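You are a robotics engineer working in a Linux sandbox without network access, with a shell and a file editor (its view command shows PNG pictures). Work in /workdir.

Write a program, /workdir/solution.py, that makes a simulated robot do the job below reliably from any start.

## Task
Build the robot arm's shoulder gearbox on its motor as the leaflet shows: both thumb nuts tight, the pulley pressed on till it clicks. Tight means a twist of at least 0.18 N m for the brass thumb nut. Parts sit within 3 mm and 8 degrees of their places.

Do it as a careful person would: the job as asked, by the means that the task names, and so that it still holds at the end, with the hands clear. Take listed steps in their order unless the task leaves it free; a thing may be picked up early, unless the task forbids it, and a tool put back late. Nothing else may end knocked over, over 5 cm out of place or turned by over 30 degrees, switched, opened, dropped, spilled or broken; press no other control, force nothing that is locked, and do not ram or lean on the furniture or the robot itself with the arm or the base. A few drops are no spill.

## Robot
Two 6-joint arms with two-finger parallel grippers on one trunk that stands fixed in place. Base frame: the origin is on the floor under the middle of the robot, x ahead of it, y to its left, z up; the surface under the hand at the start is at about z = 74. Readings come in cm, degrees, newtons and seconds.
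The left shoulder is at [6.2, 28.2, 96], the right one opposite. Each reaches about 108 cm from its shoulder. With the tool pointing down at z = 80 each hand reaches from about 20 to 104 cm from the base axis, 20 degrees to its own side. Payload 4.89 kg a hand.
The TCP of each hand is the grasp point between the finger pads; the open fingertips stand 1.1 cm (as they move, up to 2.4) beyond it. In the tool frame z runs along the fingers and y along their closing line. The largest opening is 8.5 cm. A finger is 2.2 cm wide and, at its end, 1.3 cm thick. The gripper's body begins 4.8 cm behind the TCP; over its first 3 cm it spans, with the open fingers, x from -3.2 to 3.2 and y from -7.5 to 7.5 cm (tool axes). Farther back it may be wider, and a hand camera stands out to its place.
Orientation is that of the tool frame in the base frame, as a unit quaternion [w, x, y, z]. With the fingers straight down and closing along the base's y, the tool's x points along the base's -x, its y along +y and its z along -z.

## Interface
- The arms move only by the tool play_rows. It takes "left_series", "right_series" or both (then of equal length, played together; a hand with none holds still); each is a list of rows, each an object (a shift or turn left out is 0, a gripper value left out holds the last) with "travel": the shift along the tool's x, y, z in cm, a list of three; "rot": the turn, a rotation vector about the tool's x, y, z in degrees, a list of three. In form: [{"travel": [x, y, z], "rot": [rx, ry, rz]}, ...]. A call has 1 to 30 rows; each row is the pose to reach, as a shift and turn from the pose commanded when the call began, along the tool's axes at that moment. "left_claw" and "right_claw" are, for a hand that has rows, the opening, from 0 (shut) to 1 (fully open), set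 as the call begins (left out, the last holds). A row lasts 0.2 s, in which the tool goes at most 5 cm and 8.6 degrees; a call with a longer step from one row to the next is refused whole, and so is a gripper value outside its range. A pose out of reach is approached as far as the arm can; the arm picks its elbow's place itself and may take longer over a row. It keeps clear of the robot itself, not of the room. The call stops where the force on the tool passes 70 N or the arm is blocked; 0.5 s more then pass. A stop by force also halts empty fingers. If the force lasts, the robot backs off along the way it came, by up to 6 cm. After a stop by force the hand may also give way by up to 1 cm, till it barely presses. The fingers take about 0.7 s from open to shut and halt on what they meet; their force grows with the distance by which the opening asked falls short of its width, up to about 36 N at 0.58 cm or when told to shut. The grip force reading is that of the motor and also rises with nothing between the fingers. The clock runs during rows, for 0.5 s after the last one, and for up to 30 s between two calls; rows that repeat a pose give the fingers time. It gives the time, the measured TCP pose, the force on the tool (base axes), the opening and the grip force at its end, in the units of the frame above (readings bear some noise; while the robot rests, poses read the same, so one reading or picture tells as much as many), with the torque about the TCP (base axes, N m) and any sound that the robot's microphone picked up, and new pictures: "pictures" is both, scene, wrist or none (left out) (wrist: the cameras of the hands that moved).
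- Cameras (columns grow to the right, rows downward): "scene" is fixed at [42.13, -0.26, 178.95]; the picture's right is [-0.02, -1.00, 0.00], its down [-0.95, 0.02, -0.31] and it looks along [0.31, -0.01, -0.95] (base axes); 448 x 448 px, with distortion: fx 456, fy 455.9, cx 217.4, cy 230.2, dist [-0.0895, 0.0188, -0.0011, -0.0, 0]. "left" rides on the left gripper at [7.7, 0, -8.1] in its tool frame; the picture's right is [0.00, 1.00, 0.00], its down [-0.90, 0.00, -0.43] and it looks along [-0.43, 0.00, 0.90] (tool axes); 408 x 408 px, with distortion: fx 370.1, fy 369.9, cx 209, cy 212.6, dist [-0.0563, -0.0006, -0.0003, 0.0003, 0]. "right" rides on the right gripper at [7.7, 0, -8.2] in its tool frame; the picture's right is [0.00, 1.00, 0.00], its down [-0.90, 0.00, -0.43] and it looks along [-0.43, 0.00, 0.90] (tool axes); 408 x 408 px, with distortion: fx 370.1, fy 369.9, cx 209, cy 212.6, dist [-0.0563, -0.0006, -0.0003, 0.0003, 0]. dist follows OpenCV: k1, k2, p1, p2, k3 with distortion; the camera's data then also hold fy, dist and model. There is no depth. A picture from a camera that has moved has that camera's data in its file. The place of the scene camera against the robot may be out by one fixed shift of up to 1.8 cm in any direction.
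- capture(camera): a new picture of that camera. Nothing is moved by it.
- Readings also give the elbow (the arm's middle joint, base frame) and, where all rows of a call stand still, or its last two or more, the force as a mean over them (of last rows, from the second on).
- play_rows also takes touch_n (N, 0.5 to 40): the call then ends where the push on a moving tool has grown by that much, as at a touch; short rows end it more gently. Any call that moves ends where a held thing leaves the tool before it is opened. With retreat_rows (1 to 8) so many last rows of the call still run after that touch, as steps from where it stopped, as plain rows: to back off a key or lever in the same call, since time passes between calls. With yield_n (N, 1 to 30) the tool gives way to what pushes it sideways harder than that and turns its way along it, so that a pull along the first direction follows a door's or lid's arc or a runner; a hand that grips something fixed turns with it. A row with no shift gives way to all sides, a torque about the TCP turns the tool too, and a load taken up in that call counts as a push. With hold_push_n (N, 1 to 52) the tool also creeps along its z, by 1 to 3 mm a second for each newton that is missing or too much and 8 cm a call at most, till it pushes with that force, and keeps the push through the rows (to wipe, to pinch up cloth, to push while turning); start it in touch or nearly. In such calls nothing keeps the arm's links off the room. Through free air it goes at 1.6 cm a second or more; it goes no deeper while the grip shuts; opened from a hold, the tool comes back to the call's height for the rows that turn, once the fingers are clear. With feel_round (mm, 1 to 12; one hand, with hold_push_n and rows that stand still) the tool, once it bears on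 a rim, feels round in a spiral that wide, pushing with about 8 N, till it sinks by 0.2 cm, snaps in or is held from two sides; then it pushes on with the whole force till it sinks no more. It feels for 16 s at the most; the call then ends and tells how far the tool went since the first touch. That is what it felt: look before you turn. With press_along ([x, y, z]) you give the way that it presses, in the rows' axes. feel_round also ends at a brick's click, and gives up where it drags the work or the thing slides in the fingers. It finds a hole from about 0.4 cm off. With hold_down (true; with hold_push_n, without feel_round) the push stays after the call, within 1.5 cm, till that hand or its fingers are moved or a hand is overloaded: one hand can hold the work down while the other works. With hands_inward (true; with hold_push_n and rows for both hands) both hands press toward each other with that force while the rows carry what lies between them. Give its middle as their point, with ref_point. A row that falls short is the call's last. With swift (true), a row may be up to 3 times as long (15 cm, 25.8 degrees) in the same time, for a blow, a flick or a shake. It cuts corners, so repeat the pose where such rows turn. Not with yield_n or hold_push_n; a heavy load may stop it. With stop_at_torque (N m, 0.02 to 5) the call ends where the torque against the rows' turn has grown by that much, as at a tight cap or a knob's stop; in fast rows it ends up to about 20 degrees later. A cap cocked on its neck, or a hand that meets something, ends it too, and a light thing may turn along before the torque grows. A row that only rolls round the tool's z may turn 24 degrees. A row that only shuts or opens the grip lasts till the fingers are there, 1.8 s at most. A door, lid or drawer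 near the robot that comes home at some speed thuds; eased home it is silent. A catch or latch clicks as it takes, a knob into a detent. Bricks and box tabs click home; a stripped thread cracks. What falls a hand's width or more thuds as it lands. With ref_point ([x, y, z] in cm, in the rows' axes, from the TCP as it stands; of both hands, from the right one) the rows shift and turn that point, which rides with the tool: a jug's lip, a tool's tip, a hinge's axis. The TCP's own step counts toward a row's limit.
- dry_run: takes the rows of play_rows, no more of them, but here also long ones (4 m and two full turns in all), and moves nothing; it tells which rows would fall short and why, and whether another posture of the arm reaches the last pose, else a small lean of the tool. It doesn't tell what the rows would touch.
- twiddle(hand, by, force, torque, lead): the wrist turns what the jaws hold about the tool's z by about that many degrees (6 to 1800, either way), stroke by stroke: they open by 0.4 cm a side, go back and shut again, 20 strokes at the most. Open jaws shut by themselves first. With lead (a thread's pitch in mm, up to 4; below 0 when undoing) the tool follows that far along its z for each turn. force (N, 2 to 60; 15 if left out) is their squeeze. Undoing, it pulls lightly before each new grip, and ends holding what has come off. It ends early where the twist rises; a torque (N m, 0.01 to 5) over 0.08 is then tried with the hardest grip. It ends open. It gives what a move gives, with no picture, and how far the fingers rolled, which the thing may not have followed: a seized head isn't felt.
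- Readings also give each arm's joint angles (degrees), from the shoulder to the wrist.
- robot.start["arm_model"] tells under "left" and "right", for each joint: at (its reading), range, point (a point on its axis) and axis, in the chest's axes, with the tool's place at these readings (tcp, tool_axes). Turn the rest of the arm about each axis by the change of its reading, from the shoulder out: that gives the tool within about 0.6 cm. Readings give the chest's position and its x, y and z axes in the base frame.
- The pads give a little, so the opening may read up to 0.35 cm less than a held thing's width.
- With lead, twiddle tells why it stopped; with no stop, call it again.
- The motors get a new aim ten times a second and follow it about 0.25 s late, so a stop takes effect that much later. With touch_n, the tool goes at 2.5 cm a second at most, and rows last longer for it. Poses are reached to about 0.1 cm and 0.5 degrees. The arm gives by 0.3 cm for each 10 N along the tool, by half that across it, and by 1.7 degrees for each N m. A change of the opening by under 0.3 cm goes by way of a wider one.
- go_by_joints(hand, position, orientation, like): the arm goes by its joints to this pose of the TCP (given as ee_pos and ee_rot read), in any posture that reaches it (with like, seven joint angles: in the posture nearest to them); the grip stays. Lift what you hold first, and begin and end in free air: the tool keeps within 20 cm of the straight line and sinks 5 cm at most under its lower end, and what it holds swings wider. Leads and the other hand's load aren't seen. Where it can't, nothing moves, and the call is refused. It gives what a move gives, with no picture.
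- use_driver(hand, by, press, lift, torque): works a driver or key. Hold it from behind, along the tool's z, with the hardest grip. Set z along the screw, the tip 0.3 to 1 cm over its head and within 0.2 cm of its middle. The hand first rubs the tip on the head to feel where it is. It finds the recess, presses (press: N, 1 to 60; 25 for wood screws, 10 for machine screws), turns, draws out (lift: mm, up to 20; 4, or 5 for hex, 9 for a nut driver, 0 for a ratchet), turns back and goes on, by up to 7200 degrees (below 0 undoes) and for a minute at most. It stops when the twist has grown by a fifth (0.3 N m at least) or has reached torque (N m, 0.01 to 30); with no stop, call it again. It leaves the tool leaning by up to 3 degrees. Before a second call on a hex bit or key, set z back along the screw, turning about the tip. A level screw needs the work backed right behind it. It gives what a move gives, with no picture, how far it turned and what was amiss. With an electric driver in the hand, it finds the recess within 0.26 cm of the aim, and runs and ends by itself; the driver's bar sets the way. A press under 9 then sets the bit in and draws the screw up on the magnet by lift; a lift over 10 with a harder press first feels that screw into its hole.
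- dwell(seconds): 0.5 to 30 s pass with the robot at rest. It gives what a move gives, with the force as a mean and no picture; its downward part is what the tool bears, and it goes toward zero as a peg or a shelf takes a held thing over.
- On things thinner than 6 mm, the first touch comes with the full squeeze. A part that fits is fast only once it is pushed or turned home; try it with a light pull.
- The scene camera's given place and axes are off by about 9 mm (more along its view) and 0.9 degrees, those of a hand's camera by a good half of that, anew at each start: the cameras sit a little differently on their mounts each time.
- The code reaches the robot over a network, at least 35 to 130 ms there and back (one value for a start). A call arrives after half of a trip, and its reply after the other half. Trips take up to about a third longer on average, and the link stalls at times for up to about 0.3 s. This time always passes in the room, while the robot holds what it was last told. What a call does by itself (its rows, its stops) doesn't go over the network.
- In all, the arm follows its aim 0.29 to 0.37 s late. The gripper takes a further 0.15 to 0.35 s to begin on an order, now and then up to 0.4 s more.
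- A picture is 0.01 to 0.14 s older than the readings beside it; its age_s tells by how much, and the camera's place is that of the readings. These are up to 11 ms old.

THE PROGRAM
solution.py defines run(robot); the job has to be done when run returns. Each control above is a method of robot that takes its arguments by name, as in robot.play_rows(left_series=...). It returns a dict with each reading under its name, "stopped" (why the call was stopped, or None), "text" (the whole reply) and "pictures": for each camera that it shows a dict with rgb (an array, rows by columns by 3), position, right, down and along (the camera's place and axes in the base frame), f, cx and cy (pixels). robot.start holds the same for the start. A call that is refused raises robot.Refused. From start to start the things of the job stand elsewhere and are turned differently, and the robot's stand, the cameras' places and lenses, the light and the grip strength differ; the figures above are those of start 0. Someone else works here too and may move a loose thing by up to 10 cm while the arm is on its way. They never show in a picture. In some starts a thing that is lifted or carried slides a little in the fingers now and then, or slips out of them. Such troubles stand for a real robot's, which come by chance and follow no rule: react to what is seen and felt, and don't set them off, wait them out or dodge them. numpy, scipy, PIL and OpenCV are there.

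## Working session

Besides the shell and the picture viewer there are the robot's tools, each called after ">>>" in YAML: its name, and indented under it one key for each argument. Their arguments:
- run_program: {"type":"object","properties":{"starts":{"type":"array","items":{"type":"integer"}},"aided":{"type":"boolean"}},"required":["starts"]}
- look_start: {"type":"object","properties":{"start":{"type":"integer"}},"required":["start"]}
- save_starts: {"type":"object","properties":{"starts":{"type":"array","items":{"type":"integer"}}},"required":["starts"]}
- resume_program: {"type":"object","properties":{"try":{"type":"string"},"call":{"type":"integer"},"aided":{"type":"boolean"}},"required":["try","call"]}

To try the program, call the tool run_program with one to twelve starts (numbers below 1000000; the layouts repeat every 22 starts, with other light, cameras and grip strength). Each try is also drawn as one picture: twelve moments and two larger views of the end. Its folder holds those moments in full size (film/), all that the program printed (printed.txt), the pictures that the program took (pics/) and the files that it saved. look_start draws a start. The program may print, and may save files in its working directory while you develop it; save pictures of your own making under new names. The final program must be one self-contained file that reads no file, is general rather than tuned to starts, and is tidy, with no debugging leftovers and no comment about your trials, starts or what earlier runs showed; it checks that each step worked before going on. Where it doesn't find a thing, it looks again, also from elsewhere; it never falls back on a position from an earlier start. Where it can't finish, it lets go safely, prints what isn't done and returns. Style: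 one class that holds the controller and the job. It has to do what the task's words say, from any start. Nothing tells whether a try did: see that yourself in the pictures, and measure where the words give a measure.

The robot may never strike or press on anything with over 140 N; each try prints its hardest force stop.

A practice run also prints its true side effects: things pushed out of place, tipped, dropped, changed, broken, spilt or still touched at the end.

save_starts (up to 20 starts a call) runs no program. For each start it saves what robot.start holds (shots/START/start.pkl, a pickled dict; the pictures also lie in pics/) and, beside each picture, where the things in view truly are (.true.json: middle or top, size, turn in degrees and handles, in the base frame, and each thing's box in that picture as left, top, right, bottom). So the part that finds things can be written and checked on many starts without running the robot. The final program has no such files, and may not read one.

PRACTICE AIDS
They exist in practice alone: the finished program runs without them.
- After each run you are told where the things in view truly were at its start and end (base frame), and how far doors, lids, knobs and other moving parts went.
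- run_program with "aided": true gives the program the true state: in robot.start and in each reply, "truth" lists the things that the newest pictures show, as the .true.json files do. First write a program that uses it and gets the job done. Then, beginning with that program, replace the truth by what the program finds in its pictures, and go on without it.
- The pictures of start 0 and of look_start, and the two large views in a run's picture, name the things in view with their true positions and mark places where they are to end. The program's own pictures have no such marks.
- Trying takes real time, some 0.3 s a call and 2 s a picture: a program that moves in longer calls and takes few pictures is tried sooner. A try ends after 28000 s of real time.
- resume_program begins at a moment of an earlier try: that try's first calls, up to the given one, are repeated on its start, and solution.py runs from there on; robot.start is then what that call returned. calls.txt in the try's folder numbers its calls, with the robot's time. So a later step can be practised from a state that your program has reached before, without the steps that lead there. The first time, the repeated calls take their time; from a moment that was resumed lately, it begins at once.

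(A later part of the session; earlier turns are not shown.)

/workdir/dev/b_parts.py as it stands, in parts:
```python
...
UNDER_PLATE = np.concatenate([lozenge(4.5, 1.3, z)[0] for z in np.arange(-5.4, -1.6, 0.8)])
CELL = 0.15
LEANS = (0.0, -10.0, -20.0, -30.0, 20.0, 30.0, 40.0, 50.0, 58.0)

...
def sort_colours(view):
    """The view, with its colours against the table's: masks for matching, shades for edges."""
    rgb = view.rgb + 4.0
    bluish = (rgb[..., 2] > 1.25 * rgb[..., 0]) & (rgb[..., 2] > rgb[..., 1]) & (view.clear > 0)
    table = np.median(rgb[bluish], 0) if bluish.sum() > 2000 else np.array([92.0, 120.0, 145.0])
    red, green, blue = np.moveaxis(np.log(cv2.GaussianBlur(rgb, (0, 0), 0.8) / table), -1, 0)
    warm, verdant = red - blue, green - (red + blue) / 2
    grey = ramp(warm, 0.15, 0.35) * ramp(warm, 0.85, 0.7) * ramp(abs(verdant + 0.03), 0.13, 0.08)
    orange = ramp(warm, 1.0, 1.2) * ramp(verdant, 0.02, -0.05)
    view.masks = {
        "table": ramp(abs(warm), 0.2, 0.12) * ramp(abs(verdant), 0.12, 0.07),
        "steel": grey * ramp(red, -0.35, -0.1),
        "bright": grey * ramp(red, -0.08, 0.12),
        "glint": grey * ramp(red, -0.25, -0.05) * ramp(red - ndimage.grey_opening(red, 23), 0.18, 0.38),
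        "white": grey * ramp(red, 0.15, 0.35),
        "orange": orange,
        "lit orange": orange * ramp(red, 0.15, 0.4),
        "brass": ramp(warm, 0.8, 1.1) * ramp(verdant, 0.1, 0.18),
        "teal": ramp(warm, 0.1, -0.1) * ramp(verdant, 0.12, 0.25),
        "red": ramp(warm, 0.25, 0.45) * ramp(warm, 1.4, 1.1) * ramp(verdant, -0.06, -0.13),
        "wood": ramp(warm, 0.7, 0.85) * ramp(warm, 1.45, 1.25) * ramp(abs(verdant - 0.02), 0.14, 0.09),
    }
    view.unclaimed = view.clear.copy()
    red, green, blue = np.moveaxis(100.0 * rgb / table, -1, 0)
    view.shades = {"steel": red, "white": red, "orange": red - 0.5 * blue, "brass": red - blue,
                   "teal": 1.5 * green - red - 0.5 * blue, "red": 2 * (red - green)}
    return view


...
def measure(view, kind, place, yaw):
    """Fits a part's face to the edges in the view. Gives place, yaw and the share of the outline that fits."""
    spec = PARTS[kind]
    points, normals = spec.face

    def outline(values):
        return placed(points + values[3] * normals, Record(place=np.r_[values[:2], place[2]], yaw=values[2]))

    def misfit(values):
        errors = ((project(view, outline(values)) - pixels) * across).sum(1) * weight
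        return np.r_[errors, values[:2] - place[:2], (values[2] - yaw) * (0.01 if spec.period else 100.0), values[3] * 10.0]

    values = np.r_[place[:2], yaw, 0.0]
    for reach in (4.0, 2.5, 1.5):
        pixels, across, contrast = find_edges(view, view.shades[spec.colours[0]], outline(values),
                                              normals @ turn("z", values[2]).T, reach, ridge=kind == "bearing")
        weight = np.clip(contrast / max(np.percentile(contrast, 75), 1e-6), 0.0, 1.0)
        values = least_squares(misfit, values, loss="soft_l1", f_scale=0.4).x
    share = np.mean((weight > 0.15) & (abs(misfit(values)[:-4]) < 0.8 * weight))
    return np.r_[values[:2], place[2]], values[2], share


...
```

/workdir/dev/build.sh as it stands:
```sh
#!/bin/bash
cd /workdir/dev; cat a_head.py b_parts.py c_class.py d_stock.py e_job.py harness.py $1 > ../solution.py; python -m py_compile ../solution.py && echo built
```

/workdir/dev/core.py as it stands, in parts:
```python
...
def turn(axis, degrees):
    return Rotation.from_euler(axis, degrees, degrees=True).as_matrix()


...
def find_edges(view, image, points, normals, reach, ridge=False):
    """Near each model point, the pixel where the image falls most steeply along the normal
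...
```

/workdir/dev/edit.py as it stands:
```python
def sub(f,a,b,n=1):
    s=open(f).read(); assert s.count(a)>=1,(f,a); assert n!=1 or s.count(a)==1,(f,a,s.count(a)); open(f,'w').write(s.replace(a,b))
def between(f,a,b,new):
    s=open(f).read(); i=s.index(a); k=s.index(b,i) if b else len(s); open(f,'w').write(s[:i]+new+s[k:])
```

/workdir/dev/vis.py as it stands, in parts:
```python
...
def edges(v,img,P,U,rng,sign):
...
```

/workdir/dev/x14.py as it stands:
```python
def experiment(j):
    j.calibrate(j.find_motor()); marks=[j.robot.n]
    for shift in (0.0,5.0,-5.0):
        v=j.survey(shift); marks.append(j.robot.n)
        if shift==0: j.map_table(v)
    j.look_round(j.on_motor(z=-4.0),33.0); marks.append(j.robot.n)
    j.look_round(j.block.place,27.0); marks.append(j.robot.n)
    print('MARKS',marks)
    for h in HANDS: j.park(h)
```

>>> run_program:
  starts: [3,44,45,46,47,48,49,50,51,52,53,54]

```text
start 3: the program ran to its end; ended at 302 s after 144 calls; force stops 0; side effects: none; picture: runs/027_start3/film.png
truly, at the start (base frame, cm): steel bearing middle [84.6, -4.3, 74.6], turned -96.0 degrees; steel bearing middle [88.6, 24.0, 74.6], turned -107.0 degrees; orange lobed disc middle [91.5, 8.7, 74.6], turned 32.0 degrees; steel ring pin middle [62.0, 2.3, 75.7], turned -4.0 degrees; steel ring pin middle [78.6, -10.0, 75.7], turned 71.0 degrees; steel ring pin middle [89.2, -12.3, 75.7], turned -138.0 degrees; steel ring pin middle [69.9, 6.0, 75.7], turned -13.0 degrees; steel ring pin middle [89.8, -5.0, 75.7], turned -78.0 degrees; steel ring pin middle [90.5, 17.8, 75.7], turned 175.0 degrees; steel ring pin middle [68.3, -1.8, 75.7], turned 89.0 degrees; teal output rotor middle [88.0, 29.7, 76.8], turned -73.0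 degrees; white gearbox cover middle [72.6, 32.4, 74.8], turned 67.0 degrees; brass thumb nut middle [65.7, 10.5, 74.7], turned -156.0 degrees; brass thumb nut middle [63.7, -21.3, 74.7], turned -31.0 degrees; white timing pulley middle [90.4, -19.8, 74.9], turned -16.0 degrees
truly, at the end (base frame, cm): steel bearing middle [84.6, -4.3, 74.6], turned -96.0 degrees; steel bearing middle [88.6, 24.0, 74.6], turned -107.0 degrees; orange lobed disc middle [91.5, 8.7, 74.6], turned 32.0 degrees; steel ring pin middle [62.0, 2.3, 75.7], turned -4.0 degrees; steel ring pin middle [78.6, -10.0, 75.7], turned 71.0 degrees; steel ring pin middle [89.2, -12.3, 75.7], turned -138.0 degrees; steel ring pin middle [69.9, 6.0, 75.7], turned -13.0 degrees; steel ring pin middle [89.8, -5.0, 75.7], turned -78.0 degrees; steel ring pin middle [90.5, 17.8, 75.7], turned 175.0 degrees; steel ring pin middle [68.3, -1.8, 75.7], turned 89.0 degrees; teal output rotor middle [88.0, 29.7, 76.8], turned -73.0 degrees; white gearbox cover middle [72.6, 32.4, 74.8], turned 67.0 degrees; brass thumb nut middle [65.7, 10.5, 74.7], turned -156.0 degrees; brass thumb nut middle [63.7, -21.3, 74.7], turned -31.0 degrees; white timing pulley middle [90.4, -19.8, 74.9], turned -16.0 degrees

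start 44: the program ran to its end; ended at 321 s after 146 calls; force stops 0; side effects: none; picture: runs/027_start44/film.png
truly, at the start (base frame, cm): steel bearing middle [95.7, 7.8, 74.6], turned 27.0 degrees; steel bearing middle [71.4, 14.0, 74.6], turned -114.0 degrees; orange lobed disc middle [84.0, -4.2, 74.6], turned 109.0 degrees; steel ring pin middle [72.8, 19.0, 75.7], turned -64.0 degrees; steel ring pin middle [84.5, -14.3, 75.7], turned 155.0 degrees; steel ring pin middle [82.1, 24.3, 75.7], turned 122.0 degrees; steel ring pin middle [89.9, 9.6, 75.7], turned 145.0 degrees; steel ring pin middle [88.6, 23.8, 75.7], turned 51.0 degrees; steel ring pin middle [66.1, -14.5, 75.7], turned -22.0 degrees; steel ring pin middle [65.7, 11.6, 75.7], turned -71.0 degrees; teal output rotor middle [76.8, 45.8, 76.8], turned 6.0 degrees; white gearbox cover middle [97.1, 36.3, 74.8], turned 15.0 degrees; brass thumb nut middle [64.9, -20.8, 74.7], turned 109.0 degrees; brass thumb nut middle [68.7, 6.2, 74.7], turned -94.0 degrees; white timing pulley middle [93.4, -11.1, 74.9], turned -168.0 degrees
truly, at the end (base frame, cm): steel bearing middle [95.7, 7.8, 74.6], turned 27.0 degrees; steel bearing middle [71.4, 14.0, 74.6], turned -114.0 degrees; orange lobed disc middle [84.0, -4.2, 74.6], turned 109.0 degrees; steel ring pin middle [72.8, 19.0, 75.7], turned -64.0 degrees; steel ring pin middle [84.5, -14.3, 75.7], turned 155.0 degrees; steel ring pin middle [82.1, 24.3, 75.7], turned 122.0 degrees; steel ring pin middle [89.9, 9.6, 75.7], turned 145.0 degrees; steel ring pin middle [88.6, 23.8, 75.7], turned 51.0 degrees; steel ring pin middle [66.1, -14.5, 75.7], turned -22.0 degrees; steel ring pin middle [65.7, 11.6, 75.7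], turned -71.0 degrees; teal output rotor middle [76.8, 45.8, 76.8], turned 6.0 degrees; white gearbox cover middle [97.1, 36.3, 74.8], turned 15.0 degrees; brass thumb nut middle [64.9, -20.8, 74.7], turned 109.0 degrees; brass thumb nut middle [68.7, 6.2, 74.7], turned -94.0 degrees; white timing pulley middle [93.4, -11.1, 74.9], turned -168.0 degrees

start 45: the program ran to its end; ended at 309 s after 146 calls; force stops 0; side effects: none; picture: runs/027_start45/film.png
truly, at the start (base frame, cm): steel bearing middle [90.7, 24.0, 74.6], turned -66.0 degrees; steel bearing middle [66.4, -6.9, 74.6], turned -164.0 degrees; orange lobed disc middle [95.0, 13.7, 74.6], turned -56.0 degrees; steel ring pin middle [93.0, -15.7, 75.7], turned -38.0 degrees; steel ring pin middle [89.8, -20.8, 75.7], turned 92.0 degrees; steel ring pin middle [78.4, -34.3, 75.7], turned 5.0 degrees; steel ring pin middle [81.2, -12.1, 75.7], turned 175.0 degrees; steel ring pin middle [98.0, 0.1, 75.7], turned -87.0 degrees; steel ring pin middle [85.6, -13.7, 75.7], turned -79.0 degrees; steel ring pin middle [74.1, -31.5, 74.6], turned -2.0 degrees; teal output rotor middle [64.4, 8.5, 76.8], turned 11.0 degrees; white gearbox cover middle [86.3, 35.8, 74.8], turned -6.0 degrees; brass thumb nut middle [69.4, 1.1, 74.7], turned -44.0 degrees; brass thumb nut middle [98.1, -25.8, 74.7], turned -136.0 degrees; white timing pulley middle [93.5, -9.8, 74.9], turned 111.0 degrees; shoulder motor middle [81.0, 0.0, 79.3], turned -90.0 degrees
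truly, at the end (base frame, cm): steel bearing middle [90.7, 24.0, 74.6], turned -66.0 degrees; steel bearing middle [66.4, -6.9, 74.6], turned -164.0 degrees; orange lobed disc middle [95.0, 13.7, 74.6], turned -56.0 degrees; steel ring pin middle [93.0, -15.7, 75.7], turned -38.0 degrees; steel ring pin middle [89.8, -20.8, 75.7], turned 92.0 degrees; steel ring pin middle [78.4, -34.3, 75.7], turned 5.0 degrees; steel ring pin middle [81.2, -12.1, 75.7], turned 175.0 degrees; steel ring pin middle [98.0, 0.1, 75.7], turned -87.0 degrees; steel ring pin middle [85.6, -13.7, 75.7], turned -79.0 degrees; steel ring pin middle [74.1, -31.5, 74.6], turned -2.0 degrees; teal output rotor middle [64.4, 8.5, 76.8], turned 11.0 degrees; white gearbox cover middle [86.3, 35.8, 74.8], turned -6.0 degrees; brass thumb nut middle [69.4, 1.1, 74.7], turned -44.0 degrees; brass thumb nut middle [98.1, -25.8, 74.7], turned -136.0 degrees; white timing pulley middle [93.5, -9.8, 74.9], turned 111.0 degrees

start 46: the program ran to its end; ended at 330 s after 147 calls; force stops 0; side effects: none; picture: runs/027_start46/film.png
truly, at the start (base frame, cm): steel bearing middle [93.2, 27.1, 74.6], turned 91.0 degrees; steel bearing middle [73.7, 32.6, 74.6], turned 52.0 degrees; orange lobed disc middle [76.1, 9.5, 74.6], turned 170.0 degrees; steel ring pin middle [88.0, 29.9, 75.7], turned 156.0 degrees; steel ring pin middle [70.3, 11.4, 75.7], turned -68.0 degrees; steel ring pin middle [69.2, -7.4, 75.7], turned 100.0 degrees; steel ring pin middle [84.0, 2.6, 75.7], turned -72.0 degrees; steel ring pin middle [85.1, -15.0, 75.7], turned -87.0 degrees; steel ring pin middle [99.7, 10.9, 75.7], turned -79.0 degrees; steel ring pin middle [69.2, 4.9, 75.7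], turned 141.0 degrees; teal output rotor middle [81.8, 37.3, 76.8], turned 145.0 degrees; white gearbox cover middle [95.4, 40.1, 74.8], turned -92.0 degrees; brass thumb nut middle [96.7, -15.2, 74.7], turned -50.0 degrees; brass thumb nut middle [79.6, 28.4, 74.7], turned 60.0 degrees; white timing pulley middle [98.2, 1.7, 74.9], turned -38.0 degrees; shoulder motor middle [86.0, 15.0, 79.3], turned -90.0 degrees
truly, at the end (base frame, cm): steel bearing middle [93.2, 27.1, 74.6], turned 91.0 degrees; steel bearing middle [73.7, 32.6, 74.6], turned 52.0 degrees; orange lobed disc middle [76.1, 9.5, 74.6], turned 170.0 degrees; steel ring pin middle [88.0, 29.9, 75.7], turned 156.0 degrees; steel ring pin middle [70.3, 11.4, 75.7], turned -68.0 degrees; steel ring pin middle [69.2, -7.4, 75.7], turned 100.0 degrees; steel ring pin middle [84.0, 2.6, 75.7], turned -72.0 degrees; steel ring pin middle [85.1, -15.0, 75.7], turned -87.0 degrees; steel ring pin middle [99.7, 10.9, 75.7], turned -79.0 degrees; steel ring pin middle [69.2, 4.9, 75.7], turned 141.0 degrees; teal output rotor middle [81.8, 37.3, 76.8], turned 145.0 degrees; white gearbox cover middle [95.4, 40.1, 74.8], turned -92.0 degrees; brass thumb nut middle [96.7, -15.2, 74.7], turned -50.0 degrees; brass thumb nut middle [79.6, 28.4, 74.7], turned 60.0 degrees; white timing pulley middle [98.2, 1.7, 74.9], turned -38.0 degrees

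start 47: the program ran to its end; ended at 297 s after 145 calls; force stops 0; side effects: none; picture: runs/027_start47/film.png
truly, at the start (base frame, cm): steel bearing middle [84.6, -4.3, 74.6], turned -96.0 degrees; steel bearing middle [88.6, 24.0, 74.6], turned -107.0 degrees; orange lobed disc middle [91.5, 8.7, 74.6], turned 32.0 degrees; steel ring pin middle [62.0, 2.3, 75.7], turned -4.0 degrees; steel ring pin middle [78.6, -10.0, 75.7], turned 71.0 degrees; steel ring pin middle [89.2, -12.3, 75.7], turned -138.0 degrees; steel ring pin middle [69.9, 6.0, 75.7], turned -13.0 degrees; steel ring pin middle [89.8, -5.0, 75.7], turned -78.0 degrees; steel ring pin middle [90.5, 17.8, 75.7], turned 175.0 degrees; steel ring pin middle [68.3, -1.8, 75.7], turned 89.0 degrees; teal output rotor middle [88.0, 29.7, 76.8], turned -73.0 degrees; white gearbox cover middle [72.6, 32.4, 74.8], turned 67.0 degrees; brass thumb nut middle [65.7, 10.5, 74.7], turned -156.0 degrees; brass thumb nut middle [63.7, -21.3, 74.7], turned -31.0 degrees; white timing pulley middle [90.4, -19.8, 74.9], turned -16.0 degrees; shoulder motor middle [81.0, 10.0, 79.3], turned -90.0 degrees
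truly, at the end (base frame, cm): steel bearing middle [84.6, -4.3, 74.6], turned -96.0 degrees; steel bearing middle [88.6, 24.0, 74.6], turned -107.0 degrees; orange lobed disc middle [91.5, 8.7, 74.6], turned 32.0 degrees; steel ring pin middle [62.0, 2.3, 75.7], turned -4.0 degrees; steel ring pin middle [78.6, -10.0, 75.7], turned 71.0 degrees; steel ring pin middle [89.2, -12.3, 75.7], turned -138.0 degrees; steel ring pin middle [69.9, 6.0, 75.7], turned -13.0 degrees; steel ring pin middle [89.8, -5.0, 75.7], turned -78.0 degrees; steel ring pin middle [90.5, 17.8, 75.7], turned 175.0 degrees; steel ring pin middle [68.3, -1.8, 75.7], turned 89.0 degrees; teal output rotor middle [88.0, 29.7, 76.8], turned -73.0 degrees; white gearbox cover middle [72.6, 32.4, 74.8], turned 67.0 degrees; brass thumb nut middle [65.7, 10.5, 74.7], turned -156.0 degrees; brass thumb nut middle [63.7, -21.3, 74.7], turned -31.0 degrees; white timing pulley middle [90.4, -19.8, 74.9], turned -16.0 degrees

start 48: the program ran to its end; ended at 300 s after 146 calls; force stops 0; side effects: none; picture: runs/027_start48/film.png
truly, at the start (base frame, cm): steel bearing middle [70.0, 16.2, 74.6], turned -122.0 degrees; steel bearing middle [85.5, 6.7, 74.6], turned 28.0 degrees; orange lobed disc middle [77.6, 18.6, 74.6], turned -101.0 degrees; steel ring pin middle [65.8, -20.4, 75.7], turned 52.0 degrees; steel ring pin middle [68.5, -13.0, 75.7], turned 90.0 degrees; steel ring pin middle [92.7, -9.3, 75.7], turned 119.0 degrees; steel ring pin middle [64.8, -12.0, 75.7], turned -123.0 degrees; steel ring pin middle [65.1, -8.2, 75.7], turned -79.0 degrees; steel ring pin middle [82.3, -28.1, 75.7], turned -129.0 degrees; steel ring pin middle [64.8, -30.0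, 75.7], turned -115.0 degrees; teal output rotor middle [77.4, 27.0, 76.8], turned 156.0 degrees; white gearbox cover middle [67.8, 2.5, 74.8], turned 70.0 degrees; brass thumb nut middle [90.6, -38.3, 74.7], turned 118.0 degrees; brass thumb nut middle [91.1, 1.6, 74.7], turned -179.0 degrees; white timing pulley middle [92.8, -27.9, 74.9], turned 43.0 degrees; shoulder motor middle [81.0, -5.0, 79.3], turned -90.0 degrees
truly, at the end (base frame, cm): steel bearing middle [70.0, 16.2, 74.6], turned -122.0 degrees; steel bearing middle [85.5, 6.7, 74.6], turned 28.0 degrees; orange lobed disc middle [77.6, 18.6, 74.6], turned -101.0 degrees; steel ring pin middle [65.8, -20.4, 75.7], turned 52.0 degrees; steel ring pin middle [68.5, -13.0, 75.7], turned 90.0 degrees; steel ring pin middle [92.7, -9.3, 75.7], turned 119.0 degrees; steel ring pin middle [64.8, -12.0, 75.7], turned -123.0 degrees; steel ring pin middle [65.1, -8.2, 75.7], turned -79.0 degrees; steel ring pin middle [82.3, -28.1, 75.7], turned -129.0 degrees; steel ring pin middle [64.8, -30.0, 75.7], turned -115.0 degrees; teal output rotor middle [77.4, 27.0, 76.8], turned 156.0 degrees; white gearbox cover middle [67.8, 2.5, 74.8], turned 70.0 degrees; brass thumb nut middle [90.6, -38.3, 74.7], turned 118.0 degrees; brass thumb nut middle [91.1, 1.6, 74.7], turned -179.0 degrees; white timing pulley middle [92.8, -27.9, 74.9], turned 43.0 degrees

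start 49: the program did not end by itself; ended at 244 s after 126 calls; force stops 0; side effects: none; picture: runs/027_start49/film.png
truly, at the start (base frame, cm): steel bearing middle [79.0, -11.5, 74.6], turned -4.0 degrees; steel bearing middle [91.3, -11.0, 74.6], turned -155.0 degrees; orange lobed disc middle [70.7, 31.0, 74.6], turned 28.0 degrees; steel ring pin middle [87.5, -19.9, 75.7], turned 91.0 degrees; steel ring pin middle [71.9, 5.5, 75.7], turned -161.0 degrees; steel ring pin middle [65.3, -4.4, 75.7], turned -68.0 degrees; steel ring pin middle [66.8, -33.2, 75.7], turned -104.0 degrees; steel ring pin middle [68.1, 1.0, 75.7], turned 151.0 degrees; steel ring pin middle [72.8, -4.2, 75.7], turned -139.0 degrees; steel ring pin middle [95.5, -5.1, 75.7], turned 125.0 degrees; teal output rotor middle [79.7, 15.7, 76.8], turned -18.0 degrees; white gearbox cover middle [91.3, 19.2, 74.8], turned -120.0 degrees; brass thumb nut middle [89.4, -28.3, 74.7], turned -157.0 degrees; brass thumb nut middle [70.0, 13.1, 74.7], turned 102.0 degrees; white timing pulley middle [61.8, -11.2, 74.9], turned -20.0 degrees; shoulder motor middle [81.0, 0.0, 79.3], turned -90.0 degrees
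truly, at the end (base frame, cm): steel bearing middle [79.0, -11.5, 74.6], turned -4.0 degrees; steel bearing middle [91.3, -11.0, 74.6], turned -155.0 degrees; orange lobed disc middle [70.7, 31.0, 74.6], turned 28.0 degrees; steel ring pin middle [87.5, -19.9, 75.7], turned 91.0 degrees; steel ring pin middle [71.9, 5.5, 75.7], turned -161.0 degrees; steel ring pin middle [65.3, -4.4, 75.7], turned -68.0 degrees; steel ring pin middle [66.8, -33.2, 75.7], turned -104.0 degrees; steel ring pin middle [68.1, 1.0, 75.7], turned 151.0 degrees; steel ring pin middle [72.8, -4.2, 75.7], turned -139.0 degrees; steel ring pin middle [95.5, -5.1, 75.7], turned 125.0 degrees; teal output rotor middle [79.7, 15.7, 76.8], turned -18.0 degrees; white gearbox cover middle [91.3, 19.2, 74.8], turned -120.0 degrees; brass thumb nut middle [89.4, -28.3, 74.7], turned -157.0 degrees; brass thumb nut middle [70.0, 13.1, 74.7], turned 102.0 degrees; white timing pulley middle [61.8, -11.2, 74.9], turned -20.0 degrees; shoulder motor middle [81.0, 0.0, 79.3], turned -90.0 degrees

start 50: the program ran to its end; ended at 325 s after 148 calls; force stops 0; side effects: none; picture: runs/027_start50/film.png
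truly, at the start (base frame, cm): steel bearing middle [74.6, 22.4, 74.6], turned -160.0 degrees; steel bearing middle [72.5, 27.9, 74.6], turned 43.0 degrees; orange lobed disc middle [65.5, 1.3, 74.6], turned 148.0 degrees; steel ring pin middle [68.7, -11.6, 75.7], turned -76.0 degrees; steel ring pin middle [91.7, -31.6, 75.7], turned -41.0 degrees; steel ring pin middle [80.8, 13.8, 75.7], turned -126.0 degrees; steel ring pin middle [70.8, -6.6, 75.7], turned 16.0 degrees; steel ring pin middle [87.6, -35.0, 75.7], turned -129.0 degrees; steel ring pin middle [87.3, -11.0, 75.7], turned -164.0 degrees; steel ring pin middle [77.5, -37.5, 75.7], turned 166.0 degrees; teal output rotor middle [92.2, -3.3, 76.8], turned 167.0 degrees; white gearbox cover middle [89.9, 24.9, 74.8], turned -105.0 degrees; brass thumb nut middle [85.9, -27.8, 74.7], turned -69.0 degrees; brass thumb nut middle [91.7, -13.1, 74.7], turned 180.0 degrees; white timing pulley middle [81.7, -14.5, 74.9], turned -83.0 degrees; shoulder motor middle [81.0, 0.0, 79.3], turned -90.0 degrees
truly, at the end (base frame, cm): steel bearing middle [74.6, 22.4, 74.6], turned -160.0 degrees; steel bearing middle [72.5, 27.9, 74.6], turned 43.0 degrees; orange lobed disc middle [65.5, 1.3, 74.6], turned 148.0 degrees; steel ring pin middle [68.7, -11.6, 75.7], turned -76.0 degrees; steel ring pin middle [91.7, -31.6, 75.7], turned -41.0 degrees; steel ring pin middle [80.8, 13.8, 75.7], turned -126.0 degrees; steel ring pin middle [70.8, -6.6, 75.7], turned 16.0 degrees; steel ring pin middle [87.6, -35.0, 75.7], turned -129.0 degrees; steel ring pin middle [87.3, -11.0, 75.7], turned -164.0 degrees; steel ring pin middle [77.5, -37.5, 75.7], turned 166.0 degrees; teal output rotor middle [92.2,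 -3.3, 76.8], turned 167.0 degrees; white gearbox cover middle [89.9, 24.9, 74.8], turned -105.0 degrees; brass thumb nut middle [85.9, -27.8, 74.7], turned -69.0 degrees; brass thumb nut middle [91.7, -13.1, 74.7], turned 180.0 degrees; white timing pulley middle [81.7, -14.5, 74.9], turned -83.0 degrees

start 51: the program ran to its end; ended at 329 s after 147 calls; force stops 0; side effects: none; picture: runs/027_start51/film.png
truly, at the start (base frame, cm): steel bearing middle [72.4, 19.6, 74.6], turned 160.0 degrees; steel bearing middle [74.2, 29.6, 74.6], turned -142.0 degrees; orange lobed disc middle [81.5, 39.0, 74.6], turned -14.0 degrees; steel ring pin middle [86.5, -10.8, 75.7], turned -62.0 degrees; steel ring pin middle [72.3, -17.3, 75.7], turned -48.0 degrees; steel ring pin middle [78.5, 22.2, 75.7], turned 13.0 degrees; steel ring pin middle [68.9, -10.3, 75.7], turned -156.0 degrees; steel ring pin middle [85.4, -3.9, 75.7], turned 77.0 degrees; steel ring pin middle [86.6, 25.0, 75.7], turned 21.0 degrees; steel ring pin middle [82.2, 25.8, 75.7], turned -175.0 degrees; teal output rotor middle [70.9, 9.3, 76.8], turned -93.0 degrees; white gearbox cover middle [106.7, 37.1, 74.8], turned -9.0 degrees; brass thumb nut middle [72.6, 2.0, 74.7], turned 82.0 degrees; brass thumb nut middle [99.7, 5.4, 74.7], turned 114.0 degrees; white timing pulley middle [100.2, -7.8, 74.9], turned 168.0 degrees; shoulder motor middle [86.0, 10.0, 79.3], turned -90.0 degrees
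truly, at the end (base frame, cm): steel bearing middle [72.4, 19.6, 74.6], turned 160.0 degrees; steel bearing middle [74.2, 29.6, 74.6], turned -142.0 degrees; orange lobed disc middle [81.5, 39.0, 74.6], turned -14.0 degrees; steel ring pin middle [86.5, -10.8, 75.7], turned -62.0 degrees; steel ring pin middle [72.3, -17.3, 75.7], turned -48.0 degrees; steel ring pin middle [78.5, 22.2, 75.7], turned 13.0 degrees; steel ring pin middle [68.9, -10.3, 75.7], turned -156.0 degrees; steel ring pin middle [85.4, -3.9, 75.7], turned 77.0 degrees; steel ring pin middle [86.6, 25.0, 75.7], turned 21.0 degrees; steel ring pin middle [82.2, 25.8, 75.7], turned -175.0 degrees; teal output rotor middle [70.9, 9.3, 76.8], turned -93.0 degrees; white gearbox cover middle [106.7, 37.1, 74.8], turned -9.0 degrees; brass thumb nut middle [72.6, 2.0, 74.7], turned 82.0 degrees; brass thumb nut middle [99.7, 5.4, 74.7], turned 114.0 degrees; white timing pulley middle [100.2, -7.8, 74.9], turned 168.0 degrees

start 52: the program ran to its end; ended at 323 s after 147 calls; force stops 0; side effects: none; picture: runs/027_start52/film.png
truly, at the start (base frame, cm): steel bearing middle [90.6, -12.0, 74.6], turned 166.0 degrees; steel bearing middle [70.2, 4.5, 74.6], turned -11.0 degrees; orange lobed disc middle [83.6, -20.5, 74.6], turned 67.0 degrees; steel ring pin middle [80.2, -39.0, 75.7], turned -66.0 degrees; steel ring pin middle [72.7, -11.8, 75.7], turned -125.0 degrees; steel ring pin middle [67.8, -10.5, 75.7], turned -163.0 degrees; steel ring pin middle [71.6, -1.4, 75.7], turned -153.0 degrees; steel ring pin middle [89.5, -6.0, 75.7], turned 124.0 degrees; steel ring pin middle [63.9, -26.1, 75.7], turned 107.0 degrees; steel ring pin middle [64.4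, -30.5, 75.7], turned -56.0 degrees; white gearbox cover middle [79.5, 14.4, 74.8], turned -151.0 degrees; brass thumb nut middle [71.1, -42.4, 74.7], turned 119.0 degrees; brass thumb nut middle [65.8, -21.1, 74.7], turned 179.0 degrees; white timing pulley middle [90.3, -30.8, 74.9], turned 118.0 degrees; shoulder motor middle [81.0, -5.0, 79.3], turned -90.0 degrees
truly, at the end (base frame, cm): steel bearing middle [90.6, -12.0, 74.6], turned 166.0 degrees; steel bearing middle [70.2, 4.5, 74.6], turned -11.0 degrees; orange lobed disc middle [83.6, -20.5, 74.6], turned 67.0 degrees; steel ring pin middle [80.2, -39.0, 75.7], turned -66.0 degrees; steel ring pin middle [72.7, -11.8, 75.7], turned -125.0 degrees; steel ring pin middle [67.8, -10.5, 75.7], turned -163.0 degrees; steel ring pin middle [71.6, -1.4, 75.7], turned -153.0 degrees; steel ring pin middle [89.5, -6.0, 75.7], turned 124.0 degrees; steel ring pin middle [63.9, -26.1, 75.7], turned 107.0 degrees; steel ring pin middle [64.4, -30.5, 75.7], turned -56.0 degrees; teal output rotor middle [71.6, 28.7, 76.8], turned -89.0 degrees; white gearbox cover middle [79.5, 14.4, 74.8], turned -151.0 degrees; brass thumb nut middle [71.1, -42.4, 74.7], turned 119.0 degrees; brass thumb nut middle [65.8, -21.1, 74.7], turned 179.0 degrees; white timing pulley middle [90.3, -30.8, 74.9], turned 118.0 degrees

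start 53: the program ran to its end; ended at 320 s after 144 calls; force stops 0; side effects: none; picture: runs/027_start53/film.png
truly, at the start (base frame, cm): steel bearing middle [73.8, 34.3, 74.6], turned 73.0 degrees; steel bearing middle [69.2, 26.3, 74.6], turned 97.0 degrees; orange lobed disc middle [91.6, 29.2, 74.6], turned 171.0 degrees; steel ring pin middle [67.0, -1.5, 75.7], turned 62.0 degrees; steel ring pin middle [81.5, -16.9, 75.7], turned 121.0 degrees; steel ring pin middle [87.1, -1.7, 75.7], turned 99.0 degrees; steel ring pin middle [76.6, 2.1, 74.8], turned -94.0 degrees; steel ring pin middle [76.7, 11.9, 75.7], turned 24.0 degrees; steel ring pin middle [73.4, 2.1, 75.7], turned 130.0 degrees; steel ring pin middle [87.4, -11.1, 75.7], turned 95.0 degrees; teal output rotor middle [71.2, 16.5, 76.8], turned 41.0 degrees; white gearbox cover middle [86.7, 44.2, 74.8], turned 49.0 degrees; brass thumb nut middle [98.4, 20.7, 74.7], turned -155.0 degrees; brass thumb nut middle [98.5, 9.4, 74.7], turned -62.0 degrees; white timing pulley middle [72.1, -7.1, 74.9], turned -168.0 degrees
truly, at the end (base frame, cm): steel bearing middle [73.8, 34.3, 74.6], turned 73.0 degrees; steel bearing middle [69.2, 26.3, 74.6], turned 97.0 degrees; orange lobed disc middle [91.6, 29.2, 74.6], turned 171.0 degrees; steel ring pin middle [67.0, -1.5, 75.7], turned 62.0 degrees; steel ring pin middle [81.5, -16.9, 75.7], turned 121.0 degrees; steel ring pin middle [87.1, -1.7, 75.7], turned 99.0 degrees; steel ring pin middle [76.6, 2.1, 74.8], turned -94.0 degrees; steel ring pin middle [76.7, 11.9, 75.7], turned 24.0 degrees; steel ring pin middle [73.4, 2.1, 75.7], turned 130.0 degrees; steel ring pin middle [87.4, -11.1, 75.7], turned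 95.0 degrees; teal output rotor middle [71.2, 16.5, 76.8], turned 41.0 degrees; white gearbox cover middle [86.7, 44.2, 74.8], turned 49.0 degrees; brass thumb nut middle [98.4, 20.7, 74.7], turned -155.0 degrees; brass thumb nut middle [98.5, 9.4, 74.7], turned -62.0 degrees; white timing pulley middle [72.1, -7.1, 74.9], turned -168.0 degrees

start 54: the program ran to its end; ended at 336 s after 147 calls; force stops 0; side effects: none; picture: runs/027_start54/film.png
truly, at the start (base frame, cm): steel bearing middle [77.3, -1.7, 74.6], turned -5.0 degrees; steel bearing middle [73.9, 23.8, 74.6], turned 93.0 degrees; orange lobed disc middle [72.7, 15.1, 74.6], turned 48.0 degrees; steel ring pin middle [87.5, -10.1, 75.7], turned 28.0 degrees; steel ring pin middle [69.6, -4.0, 75.7], turned 22.0 degrees; steel ring pin middle [99.7, -16.4, 75.7], turned -94.0 degrees; steel ring pin middle [73.5, 6.0, 75.7], turned 112.0 degrees; steel ring pin middle [73.9, -6.7, 75.7], turned -106.0 degrees; steel ring pin middle [75.7, -26.7, 75.7], turned 160.0 degrees; steel ring pin middle [71.9, -0.2, 75.7], turned 68.0 degrees; teal output rotor middle [83.3, 26.9, 76.8], turned 45.0 degrees; white gearbox cover middle [93.5, 38.5, 74.8], turned 168.0 degrees; brass thumb nut middle [96.6, 12.0, 74.7], turned 169.0 degrees; brass thumb nut middle [69.9, -15.3, 74.7], turned 154.0 degrees; white timing pulley middle [90.4, -29.7, 74.9], turned -62.0 degrees; shoulder motor middle [86.0, 5.0, 79.3], turned -90.0 degrees
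truly, at the end (base frame, cm): steel bearing middle [77.3, -1.7, 74.6], turned -5.0 degrees; steel bearing middle [73.9, 23.8, 74.6], turned 93.0 degrees; orange lobed disc middle [72.7, 15.1, 74.6], turned 48.0 degrees; steel ring pin middle [87.5, -10.1, 75.7], turned 28.0 degrees; steel ring pin middle [69.6, -4.0, 75.7], turned 22.0 degrees; steel ring pin middle [99.7, -16.4, 75.7], turned -94.0 degrees; steel ring pin middle [73.5, 6.0, 75.7], turned 112.0 degrees; steel ring pin middle [73.9, -6.7, 75.7], turned -106.0 degrees; steel ring pin middle [75.7, -26.7, 75.7], turned 160.0 degrees; steel ring pin middle [71.9, -0.2, 75.7], turned 68.0 degrees; teal output rotor middle [83.3, 26.9, 76.8], turned 45.0 degrees; white gearbox cover middle [93.5, 38.5, 74.8], turned 168.0 degrees; brass thumb nut middle [96.6, 12.0, 74.7], turned 169.0 degrees; brass thumb nut middle [69.9, -15.3, 74.7], turned 154.0 degrees; white timing pulley middle [90.4, -29.7, 74.9], turned -62.0 degrees
```

```bash
cd /workdir/runs/027_start49; ls -la . ; cat printed.txt; cat out.txt | cut -c1-300; tail -5 calls.txt | cut -c1-400; free -m
```

```text
total 6932
drwxr-xr-x  4 agent agent    4096 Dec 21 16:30 .
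drwxr-xr-x 83 agent agent    4096 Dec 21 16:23 ..
-rw-r--r--  1 agent agent    2605 Jan  1  1970 calls.txt
drwxr-xr-x  2 agent agent    4096 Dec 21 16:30 film
-rw-r--r--  1 agent agent 1088995 Jan  1  1970 film.png
-rw-r--r--  1 agent agent      57 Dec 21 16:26 out.txt
drwxr-xr-x  2 agent agent    4096 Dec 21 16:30 pics
-rw-r--r--  1 agent agent       0 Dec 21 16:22 printed.txt
-rw-r--r--  1 agent agent   86476 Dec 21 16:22 solution.py
-rw-r--r--  1 agent agent 5892472 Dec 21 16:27 views00.pkl
motor [80.99  0.01 80.36] -90.22
survey 80 {'pin'} 14 []
122 233.6 s play_rows
123 238.6 s play_rows
124 239.5 s play_rows
125 242.8 s play_rows
126 244.2 s play_rows
               total        used        free      shared  buff/cache   available
Mem:            3987         342        3642          13         224        3644
Swap:              0           0           0
```

```bash
cd /workdir/dev; python - <<'E'
from edit import *
sub('b_parts.py','''"""The view, with its colours against the table's: masks for matching, shades for edges."""''','''"""The view, with masks of its colours as judged against the table's."""''')
sub('b_parts.py',"""    table = np.median(rgb[bluish], 0) if bluish.sum() > 2000 else np.array([92.0, 120.0, 145.0])
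    red, green, blue = np.moveaxis(np.log(cv2.GaussianBlur(rgb, (0, 0), 0.8) / table), -1, 0)""","""    view.table = np.median(rgb[bluish], 0) if bluish.sum() > 2000 else np.float32([92.0, 120.0, 145.0])
    red, green, blue = np.moveaxis(np.log(cv2.GaussianBlur(rgb, (0, 0), 0.8) / view.table), -1, 0)""")
sub('b_parts.py',"    view.masks = {\n","    masks = {\n")
between('b_parts.py',"    view.unclaimed = view.clear.copy()","    return view\n","""    view.masks = {colour: mask.astype(np.float16) for colour, mask in masks.items()}
    view.unclaimed = view.clear.copy()
""")
sub('b_parts.py',"CELL = 0.15\n","""SHADES = {"steel": (1, 0, 0), "white": (1, 0, 0), "orange": (1, 0, -0.5), "brass": (1, 0, -1), "teal": (-1, 1.5, -0.5),
          "red": (2, -2, 0)}
CELL = 0.15
""")
sub('b_parts.py',"""    points, normals = spec.face

    def outline""","""    points, normals = spec.face
    shade = 100.0 * view.rgb / view.table @ SHADES[spec.colours[0]]

    def outline""")
sub('b_parts.py',"""find_edges(view, view.shades[spec.colours[0]], outline(values),
                                              normals @ turn("z", values[2]).T, reach, ridge=kind == "bearing")""","""find_edges(view, shade, outline(values), normals @ turn("z", values[2]).T, reach,
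                                              ridge=kind == "bearing")""")
E
grep -n "masks\[" *.py | grep -E "^(b_|c_|d_|e_)"; ./build.sh x14.py
```

```text
b_parts.py:207:            layer += seen * cv2.remap(view.masks[colour].astype(np.float32), u, v, cv2.INTER_LINEAR)
b_parts.py:245:        layers = np.sort([ndimage.gaussian_filter(masks[0] * (weight > 0.1), spread) for masks, weight in layers], 0)
b_parts.py:259:        tinted = cv2.morphologyEx(view.masks[spec.tint] * view.unclaimed, cv2.MORPH_CLOSE, np.ones((3, 3), np.uint8))
d_stock.py:47:        bare = np.max([masks[0] * (weight > 0.1) for masks, weight in layers], 0) > 0.5
built
```

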